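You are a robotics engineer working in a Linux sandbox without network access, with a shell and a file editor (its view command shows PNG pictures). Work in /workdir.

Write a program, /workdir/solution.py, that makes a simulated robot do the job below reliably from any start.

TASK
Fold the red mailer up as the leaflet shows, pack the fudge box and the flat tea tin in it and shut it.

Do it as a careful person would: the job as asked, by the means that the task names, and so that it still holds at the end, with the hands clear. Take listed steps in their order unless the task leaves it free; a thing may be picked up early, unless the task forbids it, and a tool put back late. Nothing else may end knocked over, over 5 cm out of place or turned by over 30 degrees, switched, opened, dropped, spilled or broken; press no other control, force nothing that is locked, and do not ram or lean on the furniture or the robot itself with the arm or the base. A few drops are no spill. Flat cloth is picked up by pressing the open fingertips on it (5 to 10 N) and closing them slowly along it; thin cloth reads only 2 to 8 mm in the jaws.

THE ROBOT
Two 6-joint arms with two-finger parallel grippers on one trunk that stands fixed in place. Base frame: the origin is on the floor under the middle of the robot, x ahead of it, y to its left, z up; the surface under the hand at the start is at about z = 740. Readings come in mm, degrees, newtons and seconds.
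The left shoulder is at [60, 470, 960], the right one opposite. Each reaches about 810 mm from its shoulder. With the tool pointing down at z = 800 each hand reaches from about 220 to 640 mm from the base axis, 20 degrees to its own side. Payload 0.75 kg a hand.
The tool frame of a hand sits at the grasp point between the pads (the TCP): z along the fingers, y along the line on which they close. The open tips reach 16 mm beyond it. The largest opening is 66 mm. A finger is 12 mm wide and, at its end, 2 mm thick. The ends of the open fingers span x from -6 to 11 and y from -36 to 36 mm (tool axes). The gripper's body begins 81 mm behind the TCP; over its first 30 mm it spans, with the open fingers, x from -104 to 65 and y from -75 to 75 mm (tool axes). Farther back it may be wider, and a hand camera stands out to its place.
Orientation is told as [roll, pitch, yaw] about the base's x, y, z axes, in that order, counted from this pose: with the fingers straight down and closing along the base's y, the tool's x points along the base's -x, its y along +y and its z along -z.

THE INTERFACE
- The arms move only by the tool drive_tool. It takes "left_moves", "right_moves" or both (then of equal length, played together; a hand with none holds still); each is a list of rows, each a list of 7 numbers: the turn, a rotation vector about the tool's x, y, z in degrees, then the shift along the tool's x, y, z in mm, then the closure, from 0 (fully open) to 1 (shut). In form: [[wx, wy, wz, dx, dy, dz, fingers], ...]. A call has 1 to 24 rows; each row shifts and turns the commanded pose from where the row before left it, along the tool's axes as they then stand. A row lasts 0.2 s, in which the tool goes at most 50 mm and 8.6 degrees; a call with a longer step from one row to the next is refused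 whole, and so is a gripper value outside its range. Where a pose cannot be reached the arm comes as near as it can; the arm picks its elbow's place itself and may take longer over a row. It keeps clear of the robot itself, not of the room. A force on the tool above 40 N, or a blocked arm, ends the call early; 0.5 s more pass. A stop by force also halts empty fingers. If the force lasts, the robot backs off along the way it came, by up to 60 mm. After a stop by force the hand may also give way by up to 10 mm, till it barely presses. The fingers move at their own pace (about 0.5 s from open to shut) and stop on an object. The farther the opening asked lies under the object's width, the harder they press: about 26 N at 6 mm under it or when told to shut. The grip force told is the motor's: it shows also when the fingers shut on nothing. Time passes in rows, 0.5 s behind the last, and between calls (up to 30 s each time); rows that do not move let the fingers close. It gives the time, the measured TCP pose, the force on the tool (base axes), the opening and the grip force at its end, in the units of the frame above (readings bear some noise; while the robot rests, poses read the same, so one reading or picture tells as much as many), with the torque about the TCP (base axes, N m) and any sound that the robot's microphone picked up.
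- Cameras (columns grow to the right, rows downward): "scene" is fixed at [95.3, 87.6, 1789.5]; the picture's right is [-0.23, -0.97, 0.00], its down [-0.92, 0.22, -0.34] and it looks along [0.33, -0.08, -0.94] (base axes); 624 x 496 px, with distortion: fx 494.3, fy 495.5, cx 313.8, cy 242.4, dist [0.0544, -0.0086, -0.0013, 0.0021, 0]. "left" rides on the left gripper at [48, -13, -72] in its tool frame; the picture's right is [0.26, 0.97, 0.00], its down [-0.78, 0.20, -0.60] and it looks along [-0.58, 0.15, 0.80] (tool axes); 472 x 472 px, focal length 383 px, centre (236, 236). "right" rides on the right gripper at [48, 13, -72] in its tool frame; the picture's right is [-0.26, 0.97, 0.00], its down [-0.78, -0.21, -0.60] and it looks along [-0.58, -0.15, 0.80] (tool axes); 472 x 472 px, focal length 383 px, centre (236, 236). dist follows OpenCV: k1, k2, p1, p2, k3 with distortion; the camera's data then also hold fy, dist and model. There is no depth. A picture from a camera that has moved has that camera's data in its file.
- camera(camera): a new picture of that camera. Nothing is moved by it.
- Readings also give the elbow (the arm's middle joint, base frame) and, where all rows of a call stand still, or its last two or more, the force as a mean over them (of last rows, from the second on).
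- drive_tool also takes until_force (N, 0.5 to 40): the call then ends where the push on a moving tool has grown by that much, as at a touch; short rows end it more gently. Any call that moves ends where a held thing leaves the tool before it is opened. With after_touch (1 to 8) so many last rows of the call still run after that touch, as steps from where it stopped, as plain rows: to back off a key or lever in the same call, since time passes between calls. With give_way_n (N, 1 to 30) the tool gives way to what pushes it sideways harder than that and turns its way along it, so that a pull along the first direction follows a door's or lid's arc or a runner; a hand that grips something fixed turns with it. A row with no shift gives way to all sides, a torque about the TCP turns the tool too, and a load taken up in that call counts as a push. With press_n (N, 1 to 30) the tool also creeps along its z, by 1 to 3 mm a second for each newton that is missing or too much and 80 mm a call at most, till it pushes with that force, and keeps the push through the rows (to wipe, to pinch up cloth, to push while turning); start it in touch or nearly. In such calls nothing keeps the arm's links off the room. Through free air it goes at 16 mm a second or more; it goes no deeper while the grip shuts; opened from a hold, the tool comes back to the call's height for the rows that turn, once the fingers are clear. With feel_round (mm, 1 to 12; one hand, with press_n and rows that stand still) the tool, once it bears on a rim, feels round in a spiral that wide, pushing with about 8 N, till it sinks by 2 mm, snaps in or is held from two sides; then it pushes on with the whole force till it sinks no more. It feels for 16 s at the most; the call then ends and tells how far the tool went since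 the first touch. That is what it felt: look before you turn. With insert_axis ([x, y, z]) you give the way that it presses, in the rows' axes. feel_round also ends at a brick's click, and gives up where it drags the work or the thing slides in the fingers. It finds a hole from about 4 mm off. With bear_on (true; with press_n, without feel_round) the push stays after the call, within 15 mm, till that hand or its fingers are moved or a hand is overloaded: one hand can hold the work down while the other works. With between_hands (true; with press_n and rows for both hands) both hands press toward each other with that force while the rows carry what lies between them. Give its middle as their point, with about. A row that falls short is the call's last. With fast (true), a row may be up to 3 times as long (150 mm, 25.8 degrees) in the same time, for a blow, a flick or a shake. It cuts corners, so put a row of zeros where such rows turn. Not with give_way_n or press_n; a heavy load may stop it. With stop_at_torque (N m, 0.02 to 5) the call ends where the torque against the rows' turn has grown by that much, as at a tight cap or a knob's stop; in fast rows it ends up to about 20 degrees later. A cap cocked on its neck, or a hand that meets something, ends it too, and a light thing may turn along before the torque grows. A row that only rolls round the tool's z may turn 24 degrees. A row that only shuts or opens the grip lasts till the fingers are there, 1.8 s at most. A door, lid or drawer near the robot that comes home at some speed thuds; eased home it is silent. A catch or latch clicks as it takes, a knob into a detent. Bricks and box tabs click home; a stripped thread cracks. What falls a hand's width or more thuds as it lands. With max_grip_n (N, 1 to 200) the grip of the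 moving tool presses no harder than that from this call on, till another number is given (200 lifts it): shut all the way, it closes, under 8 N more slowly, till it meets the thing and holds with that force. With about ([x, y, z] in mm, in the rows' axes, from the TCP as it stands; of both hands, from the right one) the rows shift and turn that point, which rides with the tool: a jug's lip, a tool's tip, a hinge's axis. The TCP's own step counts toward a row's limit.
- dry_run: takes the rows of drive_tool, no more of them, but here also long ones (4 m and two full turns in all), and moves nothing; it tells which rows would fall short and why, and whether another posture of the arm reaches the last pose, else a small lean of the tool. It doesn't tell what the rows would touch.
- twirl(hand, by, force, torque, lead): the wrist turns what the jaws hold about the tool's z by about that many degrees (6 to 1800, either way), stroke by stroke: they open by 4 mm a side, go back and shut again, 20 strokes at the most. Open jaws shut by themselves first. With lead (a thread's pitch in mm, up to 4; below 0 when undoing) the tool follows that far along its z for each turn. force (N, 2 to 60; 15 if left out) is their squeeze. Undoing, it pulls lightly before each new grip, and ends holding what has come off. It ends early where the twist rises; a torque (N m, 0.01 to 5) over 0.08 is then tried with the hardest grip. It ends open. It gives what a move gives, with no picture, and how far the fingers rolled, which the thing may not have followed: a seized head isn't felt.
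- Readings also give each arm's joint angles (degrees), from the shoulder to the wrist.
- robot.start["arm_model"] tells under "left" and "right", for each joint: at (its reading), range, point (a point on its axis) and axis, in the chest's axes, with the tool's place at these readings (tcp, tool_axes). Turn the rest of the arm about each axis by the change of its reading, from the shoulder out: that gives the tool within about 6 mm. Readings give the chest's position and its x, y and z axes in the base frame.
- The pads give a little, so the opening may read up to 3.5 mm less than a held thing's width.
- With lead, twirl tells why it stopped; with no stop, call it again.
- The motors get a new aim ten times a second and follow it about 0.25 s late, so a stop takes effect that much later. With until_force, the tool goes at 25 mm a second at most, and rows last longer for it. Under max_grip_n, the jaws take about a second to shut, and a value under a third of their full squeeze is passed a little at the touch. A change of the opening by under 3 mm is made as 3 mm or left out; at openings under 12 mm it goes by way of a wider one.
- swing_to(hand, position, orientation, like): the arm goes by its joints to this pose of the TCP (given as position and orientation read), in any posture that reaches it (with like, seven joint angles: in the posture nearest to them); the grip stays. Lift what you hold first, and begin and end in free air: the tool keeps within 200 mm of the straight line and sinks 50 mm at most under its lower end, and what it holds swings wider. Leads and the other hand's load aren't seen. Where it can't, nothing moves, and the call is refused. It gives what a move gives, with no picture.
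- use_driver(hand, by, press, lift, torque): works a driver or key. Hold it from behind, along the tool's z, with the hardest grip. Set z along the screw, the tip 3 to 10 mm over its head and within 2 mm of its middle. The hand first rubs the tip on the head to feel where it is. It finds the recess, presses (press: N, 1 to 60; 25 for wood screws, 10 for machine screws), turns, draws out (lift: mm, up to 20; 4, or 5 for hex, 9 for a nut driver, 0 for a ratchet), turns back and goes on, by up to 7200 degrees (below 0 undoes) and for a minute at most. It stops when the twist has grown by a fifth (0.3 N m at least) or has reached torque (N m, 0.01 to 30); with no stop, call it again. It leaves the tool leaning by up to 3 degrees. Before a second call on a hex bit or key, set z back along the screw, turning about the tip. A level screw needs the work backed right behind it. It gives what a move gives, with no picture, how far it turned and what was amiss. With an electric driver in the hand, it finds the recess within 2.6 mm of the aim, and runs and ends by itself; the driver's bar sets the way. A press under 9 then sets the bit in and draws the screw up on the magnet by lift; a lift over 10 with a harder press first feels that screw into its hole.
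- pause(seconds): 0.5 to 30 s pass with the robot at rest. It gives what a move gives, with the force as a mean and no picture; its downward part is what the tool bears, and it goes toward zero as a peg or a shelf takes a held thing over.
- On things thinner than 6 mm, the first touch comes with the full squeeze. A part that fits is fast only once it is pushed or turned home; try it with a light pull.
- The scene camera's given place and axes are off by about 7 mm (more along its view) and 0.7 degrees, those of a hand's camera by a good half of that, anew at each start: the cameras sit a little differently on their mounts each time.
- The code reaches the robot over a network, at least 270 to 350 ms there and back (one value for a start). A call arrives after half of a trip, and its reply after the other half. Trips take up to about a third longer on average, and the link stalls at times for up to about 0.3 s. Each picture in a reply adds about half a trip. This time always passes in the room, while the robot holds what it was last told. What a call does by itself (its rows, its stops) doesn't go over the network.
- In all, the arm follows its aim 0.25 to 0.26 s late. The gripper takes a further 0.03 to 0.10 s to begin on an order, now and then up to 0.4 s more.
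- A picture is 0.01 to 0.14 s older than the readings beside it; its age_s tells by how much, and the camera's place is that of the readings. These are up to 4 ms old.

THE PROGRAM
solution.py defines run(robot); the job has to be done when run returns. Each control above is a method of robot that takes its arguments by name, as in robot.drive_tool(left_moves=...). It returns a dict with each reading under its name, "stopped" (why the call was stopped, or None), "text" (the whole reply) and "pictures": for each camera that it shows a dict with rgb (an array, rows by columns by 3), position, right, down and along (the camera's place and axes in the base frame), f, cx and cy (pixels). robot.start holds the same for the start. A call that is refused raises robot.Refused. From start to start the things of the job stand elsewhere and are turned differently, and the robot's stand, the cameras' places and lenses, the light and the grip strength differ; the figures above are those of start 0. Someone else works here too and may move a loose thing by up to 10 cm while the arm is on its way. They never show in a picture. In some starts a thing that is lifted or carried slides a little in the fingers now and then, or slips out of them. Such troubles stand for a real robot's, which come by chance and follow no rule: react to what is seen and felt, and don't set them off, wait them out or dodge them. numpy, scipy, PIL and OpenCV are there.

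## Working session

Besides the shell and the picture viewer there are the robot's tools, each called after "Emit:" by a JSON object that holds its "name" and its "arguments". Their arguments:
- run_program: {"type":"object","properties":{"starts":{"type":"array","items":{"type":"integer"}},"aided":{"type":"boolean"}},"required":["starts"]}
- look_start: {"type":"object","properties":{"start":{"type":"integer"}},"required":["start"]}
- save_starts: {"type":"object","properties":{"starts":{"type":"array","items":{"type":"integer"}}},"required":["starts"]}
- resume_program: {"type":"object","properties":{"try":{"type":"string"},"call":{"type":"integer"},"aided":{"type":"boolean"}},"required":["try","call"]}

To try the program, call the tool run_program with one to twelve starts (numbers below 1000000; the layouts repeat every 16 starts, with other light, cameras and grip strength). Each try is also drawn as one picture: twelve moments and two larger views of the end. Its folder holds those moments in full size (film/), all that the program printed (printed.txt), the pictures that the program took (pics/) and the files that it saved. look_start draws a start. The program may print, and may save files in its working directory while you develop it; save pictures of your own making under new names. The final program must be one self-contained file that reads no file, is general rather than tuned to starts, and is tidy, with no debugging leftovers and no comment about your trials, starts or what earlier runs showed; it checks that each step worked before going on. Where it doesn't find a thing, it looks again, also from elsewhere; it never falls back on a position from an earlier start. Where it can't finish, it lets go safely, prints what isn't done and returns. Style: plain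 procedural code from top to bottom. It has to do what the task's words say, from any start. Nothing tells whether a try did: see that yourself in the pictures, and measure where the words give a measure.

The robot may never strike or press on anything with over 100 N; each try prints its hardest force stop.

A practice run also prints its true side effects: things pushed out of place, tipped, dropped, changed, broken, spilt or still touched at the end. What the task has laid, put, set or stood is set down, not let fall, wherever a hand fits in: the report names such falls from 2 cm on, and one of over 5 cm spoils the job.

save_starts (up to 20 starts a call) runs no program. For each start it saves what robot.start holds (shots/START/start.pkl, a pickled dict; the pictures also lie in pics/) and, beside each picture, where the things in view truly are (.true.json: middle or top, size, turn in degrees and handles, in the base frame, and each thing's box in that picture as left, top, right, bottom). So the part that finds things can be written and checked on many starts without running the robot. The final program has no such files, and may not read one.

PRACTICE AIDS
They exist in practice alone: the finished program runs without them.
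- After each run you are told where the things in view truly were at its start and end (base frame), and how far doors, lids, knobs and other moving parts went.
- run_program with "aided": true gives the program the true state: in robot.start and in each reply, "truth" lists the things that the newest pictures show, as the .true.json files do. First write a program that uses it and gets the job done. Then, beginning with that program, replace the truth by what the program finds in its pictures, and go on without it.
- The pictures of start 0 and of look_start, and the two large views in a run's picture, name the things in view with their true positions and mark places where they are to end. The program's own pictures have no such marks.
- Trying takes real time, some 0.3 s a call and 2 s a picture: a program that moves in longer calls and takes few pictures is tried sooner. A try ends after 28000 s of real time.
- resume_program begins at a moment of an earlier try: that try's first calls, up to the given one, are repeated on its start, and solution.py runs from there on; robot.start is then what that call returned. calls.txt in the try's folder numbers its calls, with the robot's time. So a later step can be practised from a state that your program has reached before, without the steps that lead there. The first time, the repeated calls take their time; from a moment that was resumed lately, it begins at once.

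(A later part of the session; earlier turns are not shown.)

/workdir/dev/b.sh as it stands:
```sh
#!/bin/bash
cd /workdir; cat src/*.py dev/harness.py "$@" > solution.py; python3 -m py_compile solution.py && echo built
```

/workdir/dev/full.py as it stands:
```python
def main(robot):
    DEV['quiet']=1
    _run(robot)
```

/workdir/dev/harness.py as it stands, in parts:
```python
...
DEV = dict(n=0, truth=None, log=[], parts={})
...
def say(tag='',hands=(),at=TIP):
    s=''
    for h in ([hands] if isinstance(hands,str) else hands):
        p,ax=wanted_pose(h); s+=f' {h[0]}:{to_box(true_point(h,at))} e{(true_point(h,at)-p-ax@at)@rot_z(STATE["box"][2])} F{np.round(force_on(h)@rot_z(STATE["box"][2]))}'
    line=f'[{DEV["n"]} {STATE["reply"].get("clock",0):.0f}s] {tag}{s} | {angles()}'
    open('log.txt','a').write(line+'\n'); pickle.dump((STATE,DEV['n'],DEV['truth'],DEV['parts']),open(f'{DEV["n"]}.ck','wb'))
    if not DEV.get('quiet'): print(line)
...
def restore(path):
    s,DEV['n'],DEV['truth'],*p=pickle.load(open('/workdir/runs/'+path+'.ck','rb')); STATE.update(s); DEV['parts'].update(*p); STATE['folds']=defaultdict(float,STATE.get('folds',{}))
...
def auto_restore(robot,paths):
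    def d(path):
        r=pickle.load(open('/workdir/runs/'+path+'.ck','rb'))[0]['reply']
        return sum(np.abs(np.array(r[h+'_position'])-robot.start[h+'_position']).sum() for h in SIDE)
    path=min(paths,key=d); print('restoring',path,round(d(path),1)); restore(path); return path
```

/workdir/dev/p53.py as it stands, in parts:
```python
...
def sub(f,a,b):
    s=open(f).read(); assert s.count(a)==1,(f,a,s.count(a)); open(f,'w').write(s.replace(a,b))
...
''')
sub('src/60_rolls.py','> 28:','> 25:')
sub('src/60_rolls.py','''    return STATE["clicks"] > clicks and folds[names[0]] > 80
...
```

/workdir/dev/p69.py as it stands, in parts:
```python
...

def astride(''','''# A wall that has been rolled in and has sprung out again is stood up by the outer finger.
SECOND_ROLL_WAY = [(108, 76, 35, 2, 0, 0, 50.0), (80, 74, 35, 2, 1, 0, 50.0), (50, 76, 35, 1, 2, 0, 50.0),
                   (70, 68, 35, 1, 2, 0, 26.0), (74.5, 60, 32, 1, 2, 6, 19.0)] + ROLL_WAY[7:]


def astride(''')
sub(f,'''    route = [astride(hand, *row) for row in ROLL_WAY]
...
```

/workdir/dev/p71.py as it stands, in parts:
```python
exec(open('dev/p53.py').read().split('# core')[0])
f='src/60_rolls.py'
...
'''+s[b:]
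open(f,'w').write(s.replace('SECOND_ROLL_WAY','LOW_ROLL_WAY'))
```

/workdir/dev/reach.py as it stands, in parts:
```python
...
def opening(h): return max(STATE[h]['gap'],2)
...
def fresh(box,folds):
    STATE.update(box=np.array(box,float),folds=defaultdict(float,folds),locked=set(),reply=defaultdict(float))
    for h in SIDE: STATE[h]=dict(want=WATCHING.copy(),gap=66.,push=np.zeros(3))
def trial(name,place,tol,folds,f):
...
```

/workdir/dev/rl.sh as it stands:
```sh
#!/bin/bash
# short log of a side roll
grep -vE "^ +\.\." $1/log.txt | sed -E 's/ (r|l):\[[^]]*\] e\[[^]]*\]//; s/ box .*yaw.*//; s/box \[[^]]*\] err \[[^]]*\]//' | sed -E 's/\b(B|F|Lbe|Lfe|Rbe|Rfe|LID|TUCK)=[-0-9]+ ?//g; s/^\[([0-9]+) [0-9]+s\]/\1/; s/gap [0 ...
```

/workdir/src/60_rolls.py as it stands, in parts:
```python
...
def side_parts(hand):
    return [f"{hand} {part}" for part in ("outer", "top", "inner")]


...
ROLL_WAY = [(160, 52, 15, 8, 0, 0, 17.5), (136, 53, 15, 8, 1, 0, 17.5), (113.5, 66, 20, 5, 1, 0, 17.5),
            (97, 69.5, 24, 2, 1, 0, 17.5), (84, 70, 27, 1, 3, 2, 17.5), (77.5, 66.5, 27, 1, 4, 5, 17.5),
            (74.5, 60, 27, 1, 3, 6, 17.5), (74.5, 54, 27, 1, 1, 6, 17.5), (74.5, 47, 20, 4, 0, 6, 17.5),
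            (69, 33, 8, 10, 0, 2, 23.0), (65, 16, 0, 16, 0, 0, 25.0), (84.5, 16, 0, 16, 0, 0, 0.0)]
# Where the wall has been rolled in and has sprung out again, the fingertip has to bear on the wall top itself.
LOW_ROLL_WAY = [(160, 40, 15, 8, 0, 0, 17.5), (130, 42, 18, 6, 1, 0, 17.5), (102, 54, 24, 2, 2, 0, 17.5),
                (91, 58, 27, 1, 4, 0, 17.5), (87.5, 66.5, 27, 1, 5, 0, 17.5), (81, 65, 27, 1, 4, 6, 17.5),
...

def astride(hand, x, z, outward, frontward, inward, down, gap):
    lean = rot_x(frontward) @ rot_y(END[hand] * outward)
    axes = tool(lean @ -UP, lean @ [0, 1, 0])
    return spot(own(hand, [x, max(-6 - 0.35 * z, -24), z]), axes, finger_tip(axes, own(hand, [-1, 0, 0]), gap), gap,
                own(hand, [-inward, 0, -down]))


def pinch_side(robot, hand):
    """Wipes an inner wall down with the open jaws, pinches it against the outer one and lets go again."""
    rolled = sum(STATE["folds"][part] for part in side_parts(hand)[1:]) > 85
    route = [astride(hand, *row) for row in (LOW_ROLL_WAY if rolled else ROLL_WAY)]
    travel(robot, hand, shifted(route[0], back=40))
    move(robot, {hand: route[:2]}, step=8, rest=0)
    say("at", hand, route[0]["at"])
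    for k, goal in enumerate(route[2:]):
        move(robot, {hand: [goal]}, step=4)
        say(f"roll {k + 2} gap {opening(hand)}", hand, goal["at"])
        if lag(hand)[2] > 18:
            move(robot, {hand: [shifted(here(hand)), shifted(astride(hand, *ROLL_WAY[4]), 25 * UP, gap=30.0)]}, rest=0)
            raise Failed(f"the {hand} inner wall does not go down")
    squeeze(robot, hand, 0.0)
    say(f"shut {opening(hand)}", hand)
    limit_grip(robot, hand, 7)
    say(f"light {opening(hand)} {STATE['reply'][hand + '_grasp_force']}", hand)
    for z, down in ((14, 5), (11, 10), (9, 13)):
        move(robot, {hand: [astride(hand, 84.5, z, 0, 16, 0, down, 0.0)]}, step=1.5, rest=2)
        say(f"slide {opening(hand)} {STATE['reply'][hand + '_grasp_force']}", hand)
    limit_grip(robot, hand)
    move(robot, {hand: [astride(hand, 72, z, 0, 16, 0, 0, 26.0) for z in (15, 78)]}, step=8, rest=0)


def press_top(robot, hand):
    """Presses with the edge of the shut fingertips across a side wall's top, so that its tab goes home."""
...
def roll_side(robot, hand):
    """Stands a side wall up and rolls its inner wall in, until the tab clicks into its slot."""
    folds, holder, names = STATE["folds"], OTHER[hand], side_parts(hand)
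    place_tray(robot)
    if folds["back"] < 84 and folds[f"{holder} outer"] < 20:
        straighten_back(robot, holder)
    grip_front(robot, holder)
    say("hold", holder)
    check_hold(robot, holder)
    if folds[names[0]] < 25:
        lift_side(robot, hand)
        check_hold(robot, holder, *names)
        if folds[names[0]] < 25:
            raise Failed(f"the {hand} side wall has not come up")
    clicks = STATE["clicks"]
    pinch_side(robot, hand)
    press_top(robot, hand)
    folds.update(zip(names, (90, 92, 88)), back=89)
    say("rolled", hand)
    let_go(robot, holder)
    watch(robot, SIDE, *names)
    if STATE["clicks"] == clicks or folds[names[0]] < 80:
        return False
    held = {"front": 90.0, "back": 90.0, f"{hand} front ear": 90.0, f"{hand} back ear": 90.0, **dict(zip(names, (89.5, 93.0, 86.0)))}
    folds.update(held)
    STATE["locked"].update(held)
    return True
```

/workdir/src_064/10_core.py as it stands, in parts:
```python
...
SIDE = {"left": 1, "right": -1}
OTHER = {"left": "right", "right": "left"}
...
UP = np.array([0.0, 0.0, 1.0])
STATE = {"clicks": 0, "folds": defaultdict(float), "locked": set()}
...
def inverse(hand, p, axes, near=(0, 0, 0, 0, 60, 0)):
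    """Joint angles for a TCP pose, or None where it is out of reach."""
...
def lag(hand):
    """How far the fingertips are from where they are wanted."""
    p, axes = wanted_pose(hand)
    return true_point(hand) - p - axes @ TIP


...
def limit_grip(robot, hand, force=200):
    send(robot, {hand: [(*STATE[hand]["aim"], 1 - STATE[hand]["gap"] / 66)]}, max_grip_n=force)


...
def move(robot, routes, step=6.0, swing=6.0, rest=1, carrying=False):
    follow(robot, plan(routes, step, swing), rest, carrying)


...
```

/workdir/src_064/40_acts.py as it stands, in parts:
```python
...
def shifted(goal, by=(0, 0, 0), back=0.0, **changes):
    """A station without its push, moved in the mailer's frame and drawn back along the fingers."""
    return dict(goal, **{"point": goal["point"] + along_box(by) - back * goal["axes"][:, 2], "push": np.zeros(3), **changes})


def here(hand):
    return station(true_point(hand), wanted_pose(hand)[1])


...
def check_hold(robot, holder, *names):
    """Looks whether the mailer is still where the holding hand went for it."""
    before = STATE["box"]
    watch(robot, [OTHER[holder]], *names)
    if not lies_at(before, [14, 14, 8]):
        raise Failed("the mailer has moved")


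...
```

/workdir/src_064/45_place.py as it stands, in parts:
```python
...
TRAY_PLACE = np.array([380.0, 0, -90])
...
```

Emit:
{"name": "resume_program", "arguments": {"try": "067_start32", "call": 449, "aided": true}}

```text
start 32: the program ran to its end; ended at 1268 s after 13 calls; force stops 1, the hardest at 43 N; side effects: gift mailer front is still touched; gift mailer left side is still touched; gift mailer left roll is still touched; picture: runs/071_start32/film.png
truly, at the start (base frame, mm): red mailer middle [405.0, -6.0, 741.0], turned 131.0 degrees; fudge box middle [398.0, 407.0, 748.0], turned -116.0 degrees; red mailer inside top [402.0, -9.0, 743.0], turned 131.0 degrees; flat tea tin middle [391.0, -290.0, 748.0], turned 57.0 degrees; red mailer lid middle [285.0, -110.0, 741.0], turned to -0.0 degrees (shut 90.0, open 0.0); red mailer left lid wing middle [348.0, -185.0, 741.0], turned to 0.0 degrees (shut 90.0, open 0.0); red mailer back wall middle [344.0, -59.0, 741.0], turned to -0.0 degrees (shut 90.0, open 0.0); red mailer tuck flap middle [228.0, -159.0, 741.0], turned to -0.0 degrees (shut 90.0, open 0.0); red mailer left back ear middle [416.0, -139.0, 741.0], turned to 0.0 degrees (shut 90.0, open 0.0); red mailer right inner wall middle [287.0, 131.0, 741.0], turned to -0.0 degrees (shut 90.0, open 0.0); red mailer right wall top middle [307.0, 107.0, 741.0], turned to -0.0 degrees (shut 90.0, open 0.0); red mailer right outer wall middle [328.0, 83.0, 741.0], turned to -0.0 degrees (shut 90.0, open 0.0); red mailer right front ear middle [395.0, 127.0, 741.0], turned to -0.0 degrees (shut 90.0, open 0.0); red mailer right lid wing middle [220.0, -36.0, 741.0], turned to 0.0 degrees (shut 90.0, open 0.0); red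 mailer left outer wall middle [482.0, -95.0, 741.0], turned to -0.0 degrees (shut 90.0, open 0.0); red mailer right back ear middle [275.0, 24.0, 741.0], turned to 0.0 degrees (shut 90.0, open 0.0)
truly, at the end (base frame, mm): red mailer middle [380.0, -10.0, 741.0], turned -93.0 degrees; fudge box middle [398.0, 407.0, 748.0], turned -116.0 degrees; red mailer inside top [384.0, -10.0, 743.0], turned -93.0 degrees; flat tea tin middle [384.0, -392.0, 748.0], turned 42.0 degrees; red mailer left wall top middle [385.0, 76.0, 802.0], turned to 34.3 degrees (shut 90.0, open 0.0); red mailer right front ear middle [347.0, -93.0, 769.0], turned to 89.4 degrees (shut 90.0, open 0.0); red mailer left inner wall middle [383.0, 48.0, 793.0], turned to 79.5 degrees (shut 90.0, open 0.0); red mailer left front ear middle [356.0, 76.0, 769.0], turned to 91.2 degrees (shut 90.0, open 0.0); red mailer front wall middle [329.0, -7.0, 770.0], turned to 89.6 degrees (shut 90.0, open 0.0); red mailer left outer wall middle [385.0, 78.0, 771.0], turned to 90.4 degrees (shut 90.0, open 0.0); red mailer right inner wall middle [376.0, -91.0, 771.0], turned to 84.9 degrees (shut 90.0, open 0.0); red mailer right wall top middle [376.0, -95.0, 799.0], turned to 94.3 degrees (shut 90.0, open 0.0); red mailer right outer wall middle [375.0, -98.0, 771.0], turned to 89.5 degrees (shut 90.0, open 0.0); red mailer left lid wing middle [439.0, 85.0, 850.0], turned to 0.2 degrees (shut 90.0, open 0.0); red mailer right back ear middle [405.0, -97.0, 769.0], turned to 89.4 degrees (shut 90.0, open 0.0); red mailer back wall middle [432.0, -13.0, 771.0], turned to 89.2 degrees (shut 90.0, open 0.0)
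truly, parts that move: red mailer lid turns from 90 (shut) to 0 (open) degrees: -0 at the start, -0.1 to -0 on the way, -0.1 at the end; red mailer left lid wing turns from 90 (shut) to 0 (open) degrees: 0 at the start, 0 to 0.2 on the way, 0.2 at the end; red mailer back wall turns from 90 (shut) to 0 (open) degrees: -0 at the start, -0 to 89.3 on the way, 89.2 at the end; red mailer tuck flap turns from 90 (shut) to 0 (open) degrees: -0 at the start, -0 to -0 on the way, -0 at the end; red mailer left back ear turns from 90 (shut) to 0 (open) degrees: 0 at the start, 0 to 0 on the way, 0 at the end; red mailer right inner wall turns from 90 (shut) to 0 (open) degrees: -0 at the start, -0 to 84.9 on the way, 84.9 at the end; red mailer right wall top turns from 90 (shut) to 0 (open) degrees: -0 at the start, -0 to 94.5 on the way, 94.3 at the end; red mailer right outer wall turns from 90 (shut) to 0 (open) degrees: -0 at the start, -0 to 89.5 on the way, 89.5 at the end
restoring 067_start32/449 0.8
FAILED a move was stopped (stopped in row 2 (left hand): the force on the tool passed its limit at 43 N (the readings are from after the stop); the commanded pose is now the measured one)
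```

```bash
cd /workdir; sed -E 's/\b(B|F|Lbe|Lfe|Rbe|Rfe|LID|TUCK|Rin|Rout|Rtop)=[-0-9]+ ?//g' runs/071_start32/log.txt
```

```text
   ~~ 451 agree 0.88 box [380.3  -0.4 -91.2] err [0.9 0.2 0.1] Lout=49(49) Ltop=58(32) Lin=57(80)
[454 1255s] at l:[-128.   -19.4   40.1] e[ 2.   1.3 -1.9] F[-4. -3.  4.] | Lin=80 Lout=51 Ltop=33 box 379 -8 742 yaw -92 tilt 0
[455 1258s] roll 2 gap 17.4 l:[-99.3 -22.   51.1] e[ 2.7  2.  -2.9] F[-3. -2.  1.] | Lin=80 Lout=80 Ltop=33 box 379 -8 742 yaw -92 tilt 0
[456 1259s] roll 3 gap 16.5 l:[-88.4 -22.7  55. ] e[ 2.6  1.3 -3. ] F[-5. -2. -0.] | Lin=80 Lout=90 Ltop=33 box 379 -8 742 yaw -92 tilt 0
[457 1261s] roll 4 gap 17.7 l:[-81.7 -24.   67.1] e[5.8 0.  0.6] F[-1. -1. -3.] | Lin=80 Lout=78 Ltop=35 box 380 -9 742 yaw -93 tilt 1
[458 1263s] roll 5 gap 16.5 l:[-75.  -23.4  67.2] e[6.  0.6 2.2] F[-3. -2. 13.] | Lin=80 Lout=86 Ltop=34 box 380 -9 741 yaw -93 tilt 0
[459 1264s] roll 6 gap 15.9 l:[-71.6 -23.6  67.6] e[5.4 0.4 4.6] F[-4. -3. 17.] | Lin=80 Lout=90 Ltop=34 box 380 -9 741 yaw -93 tilt 0
[460 1266s] roll 7 gap 17.4 l:[-69.6 -23.2  67.6] e[4.9 0.8 7.6] F[-15. -10.  22.] | Lin=80 Lout=90 Ltop=34 box 380 -9 741 yaw -93 tilt 0
[461 1267s] roll 8 gap 16.8 l:[-69.2 -22.5  67.4] e[ 5.3  1.5 13.4] F[-12.  -8.  31.] | Lin=80 Lout=91 Ltop=34 box 380 -9 741 yaw -93 tilt 0
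   !! 462 stopped in row 2 (left hand): the force on the tool passed its limit at 43 N (the readings are from after the stop); the commanded pose is now the mea
```

```bash
cd /workdir; cat > dev/p72.py <<'EOF'
exec(open('dev/p53.py').read().split('# core')[0])
f='src/60_rolls.py'
s=open(f).read()
a=s.index('# Where the wall has been rolled in'); b=s.index('def astride')
s=s[:a]+'''# A wall that has been rolled in and has sprung out again is stood up by the outer finger.
SECOND_ROLL_WAY = [(108, 70, 27, 0, 0, 0, 50.0), (80, 70, 27, 0, 1, 0, 50.0), (48, 72, 27, 0, 2, 0, 50.0),
                   (68, 68, 32, 0, 2, 0, 26.0), (78, 60, 32, 0, 2, 6, 15.0)] + ROLL_WAY[7:]


'''+s[b:]
open(f,'w').write(s.replace('LOW_ROLL_WAY','SECOND_ROLL_WAY').replace('lag(hand)[2] > 18','lag(hand)[2] > 12'))
EOF
python3 dev/p72.py; cat > dev/r2.py <<'EOF'
exec(open('dev/reach.py').read().split("if __name__")[0])
fresh(TRAY_PLACE,{})
for way in (ROLL_WAY[:7],SECOND_ROLL_WAY[:6]):
  for row in way:
    G=astride('left',*row); print(row,inverse('left',G['point']-G['axes']@G['at'],G['axes'],[0,0,0,0,60,-130]))
for tol in ([12,17,4],[20,25,9]):
  for h in SIDE:
    trial('pinch '+h,TRAY_PLACE,tol,{},lambda:pinch_side(None,h))
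    trial('pinch2 '+h,TRAY_PLACE,tol,{h+' top':100},lambda:pinch_side(None,h))
EOF
python3 dev/r2.py | cut -c1-250
```

```text
(160, 52, 15, 8, 0, 0, 17.5) [  43.   21.  118.   13.   26. -149.]
(136, 53, 15, 8, 1, 0, 17.5) [  46.   23.  114.   11.   28. -144.]
(113.5, 66, 20, 5, 1, 0, 17.5) [  45.   23.  111.   22.   30. -153.]
(97, 69.5, 24, 2, 1, 0, 17.5) [  44.   25.  108.   31.   32. -160.]
(84, 70, 27, 1, 3, 2, 17.5) [  44.   26.  107.   37.   32. -165.]
(77.5, 66.5, 27, 1, 4, 5, 17.5) [  45.   27.  106.   36.   32. -164.]
(74.5, 60, 27, 1, 3, 6, 17.5) [  45.   28.  106.   37.   31. -165.]
(108, 70, 27, 0, 0, 0, 50.0) [  40.   24.  113.   42.   32. -174.]
(80, 70, 27, 0, 1, 0, 50.0) [  43.   26.  109.   39.   32. -168.]
(48, 72, 27, 0, 2, 0, 50.0) [  46.   29.  103.   35.   33. -162.]
(68, 68, 32, 0, 2, 0, 26.0) [  43.   28.  108.   49.   31. -177.]
(78, 60, 32, 0, 2, 6, 15.0) [  43.   28.  109.   51.   30. -179.]
(74.5, 54, 27, 1, 1, 6, 17.5) [  45.   29.  106.   38.   30. -166.]
pinch left [12, 17, 4] {'j': ((1, 'l', 5), (-1, 1, -1)), 'p': ((27, 'l'), (-1, -1, 1)), 'x': 522} []Traceback (most recent call last):
  File "/workdir/dev/r2.py", line 9, in <module>
    trial('pinch2 '+h,TRAY_PLACE,tol,{h+' top':100},lambda:pinch_side(None,h))
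    ~~~~~^^^^^^^^^^^^^^^^^^^^^^^^^^^^^^^^^^^^^^^^^^^^^^^^^^^^^^^^^^^^^^^^^^^^^
  File "<string>", line 28, in trial
KeyError: 'j'
```

```bash
cd /workdir; cat > dev/p72.py <<'EOF'
exec(open('dev/p53.py').read().split('# core')[0])
f='src/60_rolls.py'
s=open(f).read()
a=s.index('SECOND_ROLL_WAY = '); b=s.index('def astride')
s=s[:a]+'''SECOND_ROLL_WAY = [(112, 58, 21, 5, 0, 0, 52.0), (80, 63, 23, 3, 1, 0, 52.0), (46, 65, 25, 2, 2, 0, 50.0),
                   (66, 65, 27, 1, 2, 0, 27.0), (77, 61, 27, 1, 2, 6, 15.0)] + ROLL_WAY[7:]


'''+s[b:]
open(f,'w').write(s)
EOF
python3 dev/p72.py; python3 dev/r2.py | cut -c1-250 | tail -14; cat > dev/e.py <<'EOF'
def main(robot):
    DEV['quiet']=1
    cases={'070_start32/427':'left','067_start32/449':'left'}
    p=auto_restore(robot,cases); h=cases[p]; names=side_parts(h)
    if p[:3]=='070':
        move(robot, {h: [astride(h, 72, z, 0, 16, 0, 0, 26.0) for z in (15, 78)]}, step=8, rest=0)
        press_top(robot,h)
        STATE['folds'].update(zip(names, (90, 92, 88)), back=89)
    check_hold(robot,OTHER[h],*names)
    pinch_side(robot,h); press_top(robot,h)
EOF
dev/b.sh dev/e.py
```

```text
(84, 70, 27, 1, 3, 2, 17.5) [  44.   26.  107.   37.   32. -165.]
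(77.5, 66.5, 27, 1, 4, 5, 17.5) [  45.   27.  106.   36.   32. -164.]
(74.5, 60, 27, 1, 3, 6, 17.5) [  45.   28.  106.   37.   31. -165.]
(112, 58, 21, 5, 0, 0, 52.0) [  43.   24.  114.   27.   27. -161.]
(80, 63, 23, 3, 1, 0, 52.0) [  45.   26.  109.   29.   30. -159.]
(46, 65, 25, 2, 2, 0, 50.0) [  47.   30.  103.   30.   31. -157.]
(66, 65, 27, 1, 2, 0, 27.0) [  45.   28.  105.   36.   31. -164.]
(77, 61, 27, 1, 2, 6, 15.0) [  45.   28.  106.   37.   31. -165.]
(74.5, 54, 27, 1, 1, 6, 17.5) [  45.   29.  106.   38.   30. -166.]
pinch left [12, 17, 4] {'j': ((1, 'l', 5), (-1, 1, -1)), 'p': ((27, 'l'), (-1, -1, 1)), 'x': 522} []
pinch2 left [12, 17, 4] {'j': ((1, 'l', 5), (-1, 1, -1)), 'p': ((27, 'l'), (-1, -1, 1)), 'x': 516} []
pinch right [12, 17, 4] {'j': ((1, 'r', 5), (-1, -1, 1)), 'p': ((27, 'r'), (-1, -1, -1)), 'x': 522} []
pinch2 right [12, 17, 4] {'j': ((1, 'r', 5), (-1, -1, 1)), 'p': ((27, 'r'), (-1, -1, -1)), 'x': 516} []
pinch left [20, 25, 9] {'j': ((-1, 'l', 5), (-1, 1, -1)), 'p': ((13, 'l'), (-1, -1, 1)), 'x': 533} [((-1, 1, -1), 'the left arm cannot reach [350. 115. 810.]'), ((1, 1, -1), 'the left arm cannot reach [390. 115. 810.]')]
builtTraceback (most recent call last):
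  File "/workdir/dev/r2.py", line 9, in <module>
    trial('pinch2 '+h,TRAY_PLACE,tol,{h+' top':100},lambda:pinch_side(None,h))
    ~~~~~^^^^^^^^^^^^^^^^^^^^^^^^^^^^^^^^^^^^^^^^^^^^^^^^^^^^^^^^^^^^^^^^^^^^^
  File "<string>", line 28, in trial
KeyError: 'j'
```

Emit:
{"name": "resume_program", "arguments": {"try": "067_start32", "call": 449, "aided": true}}

```text
start 32: the program ran to its end; ended at 1292 s after 23 calls; force stops 0; side effects: gift mailer front is still touched; picture: runs/072_start32/film.png
truly, at the start (base frame, mm): red mailer middle [405.0, -6.0, 741.0], turned 131.0 degrees; fudge box middle [398.0, 407.0, 748.0], turned -116.0 degrees; red mailer inside top [402.0, -9.0, 743.0], turned 131.0 degrees; flat tea tin middle [391.0, -290.0, 748.0], turned 57.0 degrees; red mailer lid middle [285.0, -110.0, 741.0], turned to -0.0 degrees (shut 90.0, open 0.0); red mailer left lid wing middle [348.0, -185.0, 741.0], turned to 0.0 degrees (shut 90.0, open 0.0); red mailer back wall middle [344.0, -59.0, 741.0], turned to -0.0 degrees (shut 90.0, open 0.0); red mailer tuck flap middle [228.0, -159.0, 741.0], turned to -0.0 degrees (shut 90.0, open 0.0); red mailer left back ear middle [416.0, -139.0, 741.0], turned to 0.0 degrees (shut 90.0, open 0.0); red mailer right inner wall middle [287.0, 131.0, 741.0], turned to -0.0 degrees (shut 90.0, open 0.0); red mailer right wall top middle [307.0, 107.0, 741.0], turned to -0.0 degrees (shut 90.0, open 0.0); red mailer right outer wall middle [328.0, 83.0, 741.0], turned to -0.0 degrees (shut 90.0, open 0.0); red mailer right front ear middle [395.0, 127.0, 741.0], turned to -0.0 degrees (shut 90.0, open 0.0); red mailer right lid wing middle [220.0, -36.0, 741.0], turned to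 0.0 degrees (shut 90.0, open 0.0); red mailer left outer wall middle [482.0, -95.0, 741.0], turned to -0.0 degrees (shut 90.0, open 0.0); red mailer right back ear middle [275.0, 24.0, 741.0], turned to 0.0 degrees (shut 90.0, open 0.0)
truly, at the end (base frame, mm): red mailer middle [378.0, -8.0, 741.0], turned -92.0 degrees; fudge box middle [398.0, 407.0, 748.0], turned -116.0 degrees; flat tea tin middle [384.0, -392.0, 748.0], turned 42.0 degrees; red mailer right front ear middle [346.0, -92.0, 769.0], turned to 89.4 degrees (shut 90.0, open 0.0); red mailer front wall middle [326.0, -7.0, 770.0], turned to 89.8 degrees (shut 90.0, open 0.0); red mailer right inner wall middle [375.0, -90.0, 771.0], turned to 85.0 degrees (shut 90.0, open 0.0); red mailer right wall top middle [375.0, -93.0, 799.0], turned to 94.3 degrees (shut 90.0, open 0.0); red mailer right outer wall middle [375.0, -97.0, 771.0], turned to 89.5 degrees (shut 90.0, open 0.0); red mailer left lid wing middle [433.0, 88.0, 850.0], turned to 0.2 degrees (shut 90.0, open 0.0); red mailer left inner wall middle [381.0, 89.0, 801.0], turned to 79.9 degrees (shut 90.0, open 0.0); red mailer right back ear middle [404.0, -94.0, 769.0], turned to 89.4 degrees (shut 90.0, open 0.0); red mailer left wall top middle [382.0, 116.0, 791.0], turned to 33.9 degrees (shut 90.0, open 0.0); red mailer lid middle [430.0, -10.0, 849.0], turned to -0.1 degrees (shut 90.0, open 0.0); red mailer left front ear middle [351.0, 78.0, 769.0], turned to 88.4 degrees (shut 90.0, open 0.0); red mailer tuck flap middle [431.0, -10.0, 925.0], turned to 0.2 degrees (shut 90.0, open 0.0); red mailer left outer wall middle [381.0, 98.0, 764.0], turned to 51.8 degrees (shut 90.0, open 0.0)
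truly, parts that move: red mailer lid turns from 90 (shut) to 0 (open) degrees: -0 at the start, -0.1 to -0 on the way, -0.1 at the end; red mailer left lid wing turns from 90 (shut) to 0 (open) degrees: 0 at the start, 0 to 0.2 on the way, 0.2 at the end; red mailer back wall turns from 90 (shut) to 0 (open) degrees: -0 at the start, -0 to 89.4 on the way, 89.4 at the end; red mailer tuck flap turns from 90 (shut) to 0 (open) degrees: -0 at the start, -0 to 0.2 on the way, 0.2 at the end; red mailer left back ear turns from 90 (shut) to 0 (open) degrees: 0 at the start, 0 to 0 on the way, 0 at the end; red mailer right inner wall turns from 90 (shut) to 0 (open) degrees: -0 at the start, -0 to 85 on the way, 85 at the end; red mailer right wall top turns from 90 (shut) to 0 (open) degrees: -0 at the start, -0 to 94.5 on the way, 94.3 at the end; red mailer right outer wall turns from 90 (shut) to 0 (open) degrees: -0 at the start, -0 to 89.5 on the way, 89.5 at the end
restoring 067_start32/449 0.8
```

Emit:
{"name": "resume_program", "arguments": {"try": "070_start32", "call": 427, "aided": true}}

```text
start 32: the program ran to its end; ended at 1214 s after 15 calls; force stops 1, the hardest at 45 N; side effects: gift mailer front is still touched; gift mailer left side is still touched; picture: runs/073_start32/film.png
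truly, at the start (base frame, mm): red mailer middle [405.0, -6.0, 741.0], turned 131.0 degrees; fudge box middle [398.0, 407.0, 748.0], turned -116.0 degrees; red mailer inside top [402.0, -9.0, 743.0], turned 131.0 degrees; flat tea tin middle [391.0, -290.0, 748.0], turned 57.0 degrees; red mailer lid middle [285.0, -110.0, 741.0], turned to -0.0 degrees (shut 90.0, open 0.0); red mailer left lid wing middle [348.0, -185.0, 741.0], turned to 0.0 degrees (shut 90.0, open 0.0); red mailer back wall middle [344.0, -59.0, 741.0], turned to -0.0 degrees (shut 90.0, open 0.0); red mailer tuck flap middle [228.0, -159.0, 741.0], turned to -0.0 degrees (shut 90.0, open 0.0); red mailer left back ear middle [416.0, -139.0, 741.0], turned to 0.0 degrees (shut 90.0, open 0.0); red mailer right inner wall middle [287.0, 131.0, 741.0], turned to -0.0 degrees (shut 90.0, open 0.0); red mailer right wall top middle [307.0, 107.0, 741.0], turned to -0.0 degrees (shut 90.0, open 0.0); red mailer right outer wall middle [328.0, 83.0, 741.0], turned to -0.0 degrees (shut 90.0, open 0.0); red mailer right front ear middle [395.0, 127.0, 741.0], turned to -0.0 degrees (shut 90.0, open 0.0); red mailer right lid wing middle [220.0, -36.0, 741.0], turned to 0.0 degrees (shut 90.0, open 0.0); red mailer left outer wall middle [482.0, -95.0, 741.0], turned to -0.0 degrees (shut 90.0, open 0.0); red mailer right back ear middle [275.0, 24.0, 741.0], turned to 0.0 degrees (shut 90.0, open 0.0)
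truly, at the end (base frame, mm): red mailer middle [384.0, -19.0, 741.0], turned -93.0 degrees; fudge box middle [398.0, 407.0, 748.0], turned -116.0 degrees; red mailer inside top [388.0, -19.0, 743.0], turned -93.0 degrees; flat tea tin middle [384.0, -392.0, 748.0], turned 42.0 degrees; red mailer left wall top middle [389.0, 66.0, 802.0], turned to 50.6 degrees (shut 90.0, open 0.0); red mailer right front ear middle [350.0, -102.0, 769.0], turned to 89.4 degrees (shut 90.0, open 0.0); red mailer left outer wall middle [389.0, 69.0, 771.0], turned to 90.6 degrees (shut 90.0, open 0.0); red mailer front wall middle [332.0, -16.0, 770.0], turned to 90.3 degrees (shut 90.0, open 0.0); red mailer left inner wall middle [387.0, 38.0, 792.0], turned to 63.4 degrees (shut 90.0, open 0.0); red mailer right inner wall middle [379.0, -100.0, 771.0], turned to 84.7 degrees (shut 90.0, open 0.0); red mailer right wall top middle [379.0, -104.0, 799.0], turned to 94.6 degrees (shut 90.0, open 0.0); red mailer right outer wall middle [378.0, -107.0, 771.0], turned to 89.5 degrees (shut 90.0, open 0.0); red mailer right back ear middle [408.0, -105.0, 770.0], turned to 89.4 degrees (shut 90.0, open 0.0); red mailer left lid wing middle [443.0, 76.0, 850.0], turned to 0.2 degrees (shut 90.0, open 0.0); red mailer back wall middle [436.0, -22.0, 771.0], turned to 88.8 degrees (shut 90.0, open 0.0); red mailer right lid wing middle [432.0, -120.0, 850.0], turned to 0.4 degrees (shut 90.0, open 0.0)
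truly, parts that move: red mailer lid turns from 90 (shut) to 0 (open) degrees: -0 at the start, -0.1 to -0 on the way, -0.1 at the end; red mailer left lid wing turns from 90 (shut) to 0 (open) degrees: 0 at the start, 0 to 0.2 on the way, 0.2 at the end; red mailer back wall turns from 90 (shut) to 0 (open) degrees: -0 at the start, -0 to 88.9 on the way, 88.8 at the end; red mailer tuck flap turns from 90 (shut) to 0 (open) degrees: -0 at the start, -0 to 0.3 on the way, 0.3 at the end; red mailer left back ear turns from 90 (shut) to 0 (open) degrees: 0 at the start, 0 to 106.1 on the way, 89.5 at the end; red mailer right inner wall turns from 90 (shut) to 0 (open) degrees: -0 at the start, -0 to 84.7 on the way, 84.7 at the end; red mailer right wall top turns from 90 (shut) to 0 (open) degrees: -0 at the start, -0 to 94.8 on the way, 94.6 at the end; red mailer right outer wall turns from 90 (shut) to 0 (open) degrees: -0 at the start, -0 to 89.5 on the way, 89.5 at the end
restoring 070_start32/427 1.1
FAILED a move was stopped (stopped in row 3 (left hand): the force on the tool passed its limit at 45 N (the readings are from after the stop); the commanded pose is now the measured one)
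```

```bash
cd /workdir; dev/rl.sh runs/072_start32 R; dev/rl.sh runs/073_start32 R
```

```text
 ~~ 451 agree 0.88 Lout=49(49) Ltop=58(32) Lin=57(80);454 at:Lin=82 Lout=62 Ltop=36 ;455 roll 2:Lin=80 Lout=88 Ltop=34 ;456 roll 3:Lin=80 Lout=89 Ltop=34 ;457 roll 4:Lin=106 Lout=87 Ltop=38 ;458 roll 5:Lin=110 Lout=88 Ltop=45 ;459 roll 6:Lin=119 Lout=90 Ltop=50 ;460 roll 7:Lin=116 Lout=89 Ltop=46 ;461 roll 8:Lin=115 Lout=89 Ltop=46 ;462 roll 9:Lin=122 Lout=90 Ltop=58 ;463 shut 8.4:Lin=121 Lout=90 Ltop=59 ;464 light 8.7 8.9:Lin=120 Lout=90 Ltop=60 ;465 slide 8.7 7.9:Lin=119 Lout=90 Ltop=60 ;466 slide 9.0 7.9:Lin=119 Lout=90 Ltop=61 ;467 slide 9.0 8.1:Lin=119 Lout=90 Ltop=61 ;470 above:Lin=80 Lout=52 Ltop=34 ;471 pressed:Lin=87 Lout=52 Ltop=34 ;
429 above:Lin=109 Lout=90 Ltop=70 ;430 pressed:Lin=107 Lout=90 Ltop=71 ; ~~ 434 agree 0.89 Lout=91(90) Ltop=92(70) Lin=88(108);437 at:Lin=107 Lout=90 Ltop=69 ;438 roll 2:Lin=107 Lout=91 Ltop=69 ;439 roll 3:Lin=107 Lout=90 Ltop=69 ;440 roll 4:Lin=64 Lout=90 Ltop=51 ;441 roll 5:Lin=64 Lout=91 Ltop=51 ; !! 442 stopped in row 3 (left hand): the force on the tool passed its limit at 45 N (the readings are from after the stop); the commanded pose is now the mea;
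```

```bash
cd /workdir; cat > dev/e.py <<'EOF'
def main(robot):
    DEV['quiet']=1
    restore('072_start32/464'); hand='left'
    for f in (14,20):
        limit_grip(robot,hand,f); say(f"light {opening(hand)} {STATE['reply'][hand + '_grasp_force']}", hand)
        for z, down in {14:((15,10),(13, 16), (12, 20)),20:((10,22),(8,25))}[f]:
            move(robot, {hand: [astride(hand, 84.5, z, 0, 16, 0, down, 0.0)]}, step=1.5, rest=2)
            say(f"slide {opening(hand)} {STATE['reply'][hand + '_grasp_force']}", hand)
EOF
dev/b.sh dev/e.py
```

```text
built
```

Emit:
{"name": "resume_program", "arguments": {"try": "072_start32", "call": 464, "aided": true}}

```text
start 32: the program ran to its end; ended at 1285 s after 7 calls; force stops 0; side effects: gift mailer front is still touched; gift mailer left side is still touched; gift mailer left inner is still touched; picture: runs/074_start32/film.png
truly, at the start (base frame, mm): red mailer middle [405.0, -6.0, 741.0], turned 131.0 degrees; fudge box middle [398.0, 407.0, 748.0], turned -116.0 degrees; red mailer inside top [402.0, -9.0, 743.0], turned 131.0 degrees; flat tea tin middle [391.0, -290.0, 748.0], turned 57.0 degrees; red mailer lid middle [285.0, -110.0, 741.0], turned to -0.0 degrees (shut 90.0, open 0.0); red mailer left lid wing middle [348.0, -185.0, 741.0], turned to 0.0 degrees (shut 90.0, open 0.0); red mailer back wall middle [344.0, -59.0, 741.0], turned to -0.0 degrees (shut 90.0, open 0.0); red mailer tuck flap middle [228.0, -159.0, 741.0], turned to -0.0 degrees (shut 90.0, open 0.0); red mailer left back ear middle [416.0, -139.0, 741.0], turned to 0.0 degrees (shut 90.0, open 0.0); red mailer right inner wall middle [287.0, 131.0, 741.0], turned to -0.0 degrees (shut 90.0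, open 0.0); red mailer right wall top middle [307.0, 107.0, 741.0], turned to -0.0 degrees (shut 90.0, open 0.0); red mailer right outer wall middle [328.0, 83.0, 741.0], turned to -0.0 degrees (shut 90.0, open 0.0); red mailer right front ear middle [395.0, 127.0, 741.0], turned to -0.0 degrees (shut 90.0, open 0.0); red mailer right lid wing middle [220.0, -36.0, 741.0], turned to 0.0 degrees (shut 90.0, open 0.0); red mailer left outer wall middle [482.0, -95.0, 741.0], turned to -0.0 degrees (shut 90.0, open 0.0); red mailer right back ear middle [275.0, 24.0, 741.0], turned to 0.0 degrees (shut 90.0, open 0.0)
truly, at the end (base frame, mm): red mailer middle [378.0, -8.0, 741.0], turned -92.0 degrees; fudge box middle [398.0, 407.0, 748.0], turned -116.0 degrees; flat tea tin middle [384.0, -392.0, 748.0], turned 42.0 degrees; red mailer left front ear middle [352.0, 78.0, 769.0], turned to 89.8 degrees (shut 90.0, open 0.0); red mailer left outer wall middle [381.0, 80.0, 771.0], turned to 90.3 degrees (shut 90.0, open 0.0); red mailer left inner wall middle [381.0, 74.0, 774.0], turned to 115.6 degrees (shut 90.0, open 0.0); red mailer left wall top middle [381.0, 76.0, 801.0], turned to 64.2 degrees (shut 90.0, open 0.0); red mailer right front ear middle [346.0, -92.0, 769.0], turned to 89.4 degrees (shut 90.0, open 0.0); red mailer front wall middle [326.0, -7.0, 770.0], turned to 89.2 degrees (shut 90.0, open 0.0); red mailer right inner wall middle [375.0, -90.0, 771.0], turned to 85.0 degrees (shut 90.0, open 0.0); red mailer right wall top middle [375.0, -93.0, 799.0], turned to 94.3 degrees (shut 90.0, open 0.0); red mailer right outer wall middle [375.0, -97.0, 771.0], turned to 89.5 degrees (shut 90.0, open 0.0); red mailer right back ear middle [405.0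, -94.0, 769.0], turned to 89.4 degrees (shut 90.0, open 0.0); red mailer back wall middle [430.0, -10.0, 771.0], turned to 89.4 degrees (shut 90.0, open 0.0); red mailer left lid wing middle [434.0, 88.0, 850.0], turned to 0.2 degrees (shut 90.0, open 0.0); red mailer right lid wing middle [427.0, -108.0, 850.0], turned to 0.4 degrees (shut 90.0, open 0.0)
truly, parts that move: red mailer lid turns from 90 (shut) to 0 (open) degrees: -0 at the start, -0.1 to -0 on the way, -0.1 at the end; red mailer left lid wing turns from 90 (shut) to 0 (open) degrees: 0 at the start, 0 to 0.2 on the way, 0.2 at the end; red mailer back wall turns from 90 (shut) to 0 (open) degrees: -0 at the start, -0 to 89.4 on the way, 89.4 at the end; red mailer tuck flap turns from 90 (shut) to 0 (open) degrees: -0 at the start, -0 to -0 on the way, -0 at the end; red mailer left back ear turns from 90 (shut) to 0 (open) degrees: 0 at the start, 0 to 0 on the way, 0 at the end; red mailer right inner wall turns from 90 (shut) to 0 (open) degrees: -0 at the start, -0 to 85 on the way, 85 at the end; red mailer right wall top turns from 90 (shut) to 0 (open) degrees: -0 at the start, -0 to 94.5 on the way, 94.3 at the end; red mailer right outer wall turns from 90 (shut) to 0 (open) degrees: -0 at the start, -0 to 89.5 on the way, 89.5 at the end
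```

```bash
cd /workdir; sed -E 's/\b(B|F|Lbe|Lfe|Rbe|Rfe|LID|TUCK|Rin|Rout|Rtop)=[-0-9]+ ?//g' runs/074_start32/log.txt
```

```text
[465 1275s] light 8.7 11.8 l:[-83.1 -12.3  14.3] e[ 1.4 -0.7 -1.7] F[3. 0. 0.] | Lin=120 Lout=90 Ltop=60 box 378 -8 742 yaw -92 tilt 0
[466 1277s] slide 8.7 11.5 l:[-82.9 -12.3  13.6] e[ 1.6 -1.  -1.4] F[-0. -3. 17.] | Lin=119 Lout=90 Ltop=60 box 378 -8 741 yaw -92 tilt 0
[467 1279s] slide 8.7 11.6 l:[-82.7 -11.6  11.7] e[ 1.8 -1.  -1.3] F[-2. -5. 23.] | Lin=118 Lout=90 Ltop=61 box 378 -8 741 yaw -92 tilt 0
[468 1280s] slide 8.7 12.3 l:[-82.7 -11.1  10.6] e[ 1.8 -0.9 -1.4] F[-1. -3. 27.] | Lin=118 Lout=90 Ltop=61 box 378 -8 741 yaw -92 tilt 0
[469 1282s] light 8.4 19.8 l:[-82.7 -11.   10.3] e[ 1.8 -0.8 -1.7] F[-1. -4. 26.] | Lin=118 Lout=90 Ltop=62 box 378 -8 741 yaw -92 tilt 0
[470 1283s] slide 8.4 20.2 l:[-82.6 -10.8  10.1] e[ 1.9 -1.3  0.1] F[-2. -5. 33.] | Lin=117 Lout=90 Ltop=62 box 378 -8 741 yaw -92 tilt 0
[471 1285s] slide 8.4 19.8 l:[-82.3 -10.8   9.9] e[ 2.2 -2.   1.9] F[-3. -6. 36.] | Lin=116 Lout=90 Ltop=64 box 378 -8 741 yaw -92 tilt 0
```

```bash
cd /workdir; cat > dev/p75.py <<'EOF'
exec(open('dev/p53.py').read().split('# core')[0])
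f='src/60_rolls.py'
sub(f,'''(77, 61, 27, 1, 2, 6, 15.0)] + ROLL_WAY[7:]
''','''(77, 61, 27, 1, 2, 6, 15.0)] + ROLL_WAY[7:]
# One that stands, with its tab not quite home, is taken from above.
STANDING_WAY = [(72, z, 0, 16, 0, 0, 26.0) for z in (78, 50, 16)] + ROLL_WAY[-1:]
''')
sub(f,'''    rolled = sum(STATE["folds"][part] for part in side_parts(hand)[1:]) > 85
    route = [astride(hand, *row) for row in (SECOND_ROLL_WAY if rolled else ROLL_WAY)]
''','''    outer, top, inner = (STATE["folds"][part] for part in side_parts(hand))
    way = ROLL_WAY if top + inner < 85 else SECOND_ROLL_WAY if outer < 80 else STANDING_WAY
    route = [astride(hand, *row) for row in way]
''')
EOF
python3 dev/p75.py; cat > dev/e.py <<'EOF'
def main(robot):
    DEV['quiet']=1
    restore('073_start32/430'); h='left'; names=side_parts(h)
    move(robot,{h:[shifted(here(h),60*UP)]})
    check_hold(robot,OTHER[h],*names)
    pinch_side(robot,h); press_top(robot,h)
EOF
dev/b.sh dev/e.py
```

```text
built
```

Emit:
{"name": "resume_program", "arguments": {"try": "073_start32", "call": 430, "aided": true}}

```text
start 32: the program ran to its end; ended at 1230 s after 18 calls; force stops 0; side effects: gift mailer front is still touched; picture: runs/075_start32/film.png
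truly, at the start (base frame, mm): red mailer middle [405.0, -6.0, 741.0], turned 131.0 degrees; fudge box middle [398.0, 407.0, 748.0], turned -116.0 degrees; red mailer inside top [402.0, -9.0, 743.0], turned 131.0 degrees; flat tea tin middle [391.0, -290.0, 748.0], turned 57.0 degrees; red mailer lid middle [285.0, -110.0, 741.0], turned to -0.0 degrees (shut 90.0, open 0.0); red mailer left lid wing middle [348.0, -185.0, 741.0], turned to 0.0 degrees (shut 90.0, open 0.0); red mailer back wall middle [344.0, -59.0, 741.0], turned to -0.0 degrees (shut 90.0, open 0.0); red mailer tuck flap middle [228.0, -159.0, 741.0], turned to -0.0 degrees (shut 90.0, open 0.0); red mailer left back ear middle [416.0, -139.0, 741.0], turned to 0.0 degrees (shut 90.0, open 0.0); red mailer right inner wall middle [287.0, 131.0, 741.0], turned to -0.0 degrees (shut 90.0, open 0.0); red mailer right wall top middle [307.0, 107.0, 741.0], turned to -0.0 degrees (shut 90.0, open 0.0); red mailer right outer wall middle [328.0, 83.0, 741.0], turned to -0.0 degrees (shut 90.0, open 0.0); red mailer right front ear middle [395.0, 127.0, 741.0], turned to -0.0 degrees (shut 90.0, open 0.0); red mailer right lid wing middle [220.0, -36.0, 741.0], turned to 0.0 degrees (shut 90.0, open 0.0); red mailer left outer wall middle [482.0, -95.0, 741.0], turned to -0.0 degrees (shut 90.0, open 0.0); red mailer right back ear middle [275.0, 24.0, 741.0], turned to 0.0 degrees (shut 90.0, open 0.0)
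truly, at the end (base frame, mm): red mailer middle [381.0, -7.0, 741.0], turned -92.0 degrees; fudge box middle [398.0, 407.0, 748.0], turned -116.0 degrees; red mailer inside top [385.0, -7.0, 743.0], turned -92.0 degrees; flat tea tin middle [384.0, -392.0, 748.0], turned 42.0 degrees; red mailer right front ear middle [349.0, -91.0, 769.0], turned to 89.4 degrees (shut 90.0, open 0.0); red mailer front wall middle [329.0, -5.0, 770.0], turned to 89.9 degrees (shut 90.0, open 0.0); red mailer right inner wall middle [378.0, -88.0, 771.0], turned to 84.8 degrees (shut 90.0, open 0.0); red mailer right wall top middle [378.0, -92.0, 799.0], turned to 94.5 degrees (shut 90.0, open 0.0); red mailer right outer wall middle [378.0, -96.0, 771.0], turned to 89.5 degrees (shut 90.0, open 0.0); red mailer left lid wing middle [437.0, 89.0, 850.0], turned to 0.2 degrees (shut 90.0, open 0.0); red mailer left wall top middle [384.0, 78.0, 799.0], turned to 94.8 degrees (shut 90.0, open 0.0); red mailer right back ear middle [407.0, -93.0, 769.0], turned to 89.4 degrees (shut 90.0, open 0.0); red mailer left inner wall middle [383.0, 74.0, 771.0], turned to 84.4 degrees (shut 90.0, open 0.0); red mailer left outer wall middle [384.0, 81.0, 771.0], turned to 89.5 degrees (shut 90.0, open 0.0); red mailer lid middle [433.0, -9.0, 849.0], turned to -0.1 degrees (shut 90.0, open 0.0); red mailer tuck flap middle [434.0, -9.0, 925.0], turned to 0.3 degrees (shut 90.0, open 0.0)
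truly, parts that move: red mailer lid turns from 90 (shut) to 0 (open) degrees: -0 at the start, -0.1 to -0 on the way, -0.1 at the end; red mailer left lid wing turns from 90 (shut) to 0 (open) degrees: 0 at the start, 0 to 0.2 on the way, 0.2 at the end; red mailer back wall turns from 90 (shut) to 0 (open) degrees: -0 at the start, -0 to 89.3 on the way, 89.3 at the end; red mailer tuck flap turns from 90 (shut) to 0 (open) degrees: -0 at the start, -0 to 0.3 on the way, 0.3 at the end; red mailer left back ear turns from 90 (shut) to 0 (open) degrees: 0 at the start, 0 to 0 on the way, 0 at the end; red mailer right inner wall turns from 90 (shut) to 0 (open) degrees: -0 at the start, -0 to 84.8 on the way, 84.8 at the end; red mailer right wall top turns from 90 (shut) to 0 (open) degrees: -0 at the start, -0 to 94.6 on the way, 94.5 at the end; red mailer right outer wall turns from 90 (shut) to 0 (open) degrees: -0 at the start, -0 to 89.5 on the way, 89.5 at the end
```

```bash
cd /workdir; dev/rl.sh runs/075_start32 R; dev/b.sh dev/full.py
```

```text
 ~~ 434 agree 0.81 Lout=91(90) Ltop=66(70) Lin=66(107);436 at:Lin=106 Lout=90 Ltop=70 ;437 roll 2:Lin=106 Lout=90 Ltop=70 ;438 roll 3:Lin=111 Lout=90 Ltop=69 ;439 shut 8.4:Lin=111 Lout=90 Ltop=69 ;440 light 8.7 8.0:Lin=111 Lout=90 Ltop=69 ;441 slide 8.7 8.3:Lin=108 Lout=90 Ltop=72 ;442 slide 9.0 8.1:Lin=101 Lout=90 Ltop=80 ; ## 443 {'heard': 'click'};443 slide 9.0 8.3:Lin=100 Lout=90 Ltop=80 ;446 above:Lin=100 Lout=90 Ltop=79 ;447 pressed:Lin=84 Lout=90 Ltop=95 ;
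built
```

```bash
cd /workdir; cat > dev/p76.py <<'EOF'
exec(open('dev/p53.py').read().split('# core')[0])
f='src/60_rolls.py'
sub(f,'''    clicks = STATE["clicks"]
''','''    clicks, stood = STATE["clicks"], folds[names[0]] >= 80
''')
sub(f,'''    if STATE["clicks"] == clicks or folds[names[0]] < 80:''','''    if folds[names[0]] < 80 or not (stood or STATE["clicks"] > clicks):''')
EOF
python3 dev/p76.py; dev/b.sh dev/full.py; python3 dev/reach.py 2>&1 | cut -c1-170 | grep -E "\[12, 17|\[8, 14"; cat > dev/sum.sh <<'EOF'
#!/bin/bash
# summary of a batch
for d in runs/$1_start*; do echo "$d: $(grep -c 'DONE' $d/log.txt) done; $(tail -1 $d/printed.txt | cut -c1-150)"; grep -E "AGAIN|!!|resync" $d/log.txt | grep -v "held thing" | cut -c1-150; done
EOF
chmod +x dev/sum.sh
```

```text
built
front [8, 14, 6] {'j': ((11, 'l', 5), (-1, -1, 1)), 'p': ((0, 'l'), (-1, -1, 1)), 'x': 555} []
back [8, 14, 6] {'j': ((7, 'r', 5), (1, 1, 1)), 'p': ((0, 'l'), (-1, -1, 1)), 'x': 602} []
ears left [12, 17, 4] {'j': ((6, 'l', 1), (1, -1, -1)), 'p': ((14, 'l'), (-1, -1, 1)), 'x': 596} []
roll left [12, 17, 4] {'j': ((1, 'l', 5), (-1, 1, -1)), 'p': ((26, 'r'), (-1, -1, -1)), 'x': 556} []
flaps left [12, 17, 4] {'j': ((24, 'l', 1), (1, -1, -1)), 'p': ((74, 'l'), (-1, -1, 1)), 'x': 572} []
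ears right [12, 17, 4] {'j': ((6, 'r', 1), (1, 1, 1)), 'p': ((14, 'r'), (-1, -1, -1)), 'x': 596} []
roll right [12, 17, 4] {'j': ((1, 'r', 5), (-1, -1, 1)), 'p': ((26, 'l'), (-1, -1, 1)), 'x': 556} []
flaps right [12, 17, 4] {'j': ((24, 'r', 1), (1, 1, 1)), 'p': ((74, 'r'), (-1, -1, -1)), 'x': 572} []
lid [12, 17, 4] {'j': ((8, 'l', 4), (-1, 1, 1)), 'p': ((-6, 'l'), (-1, -1, 1)), 'x': 565} []
```

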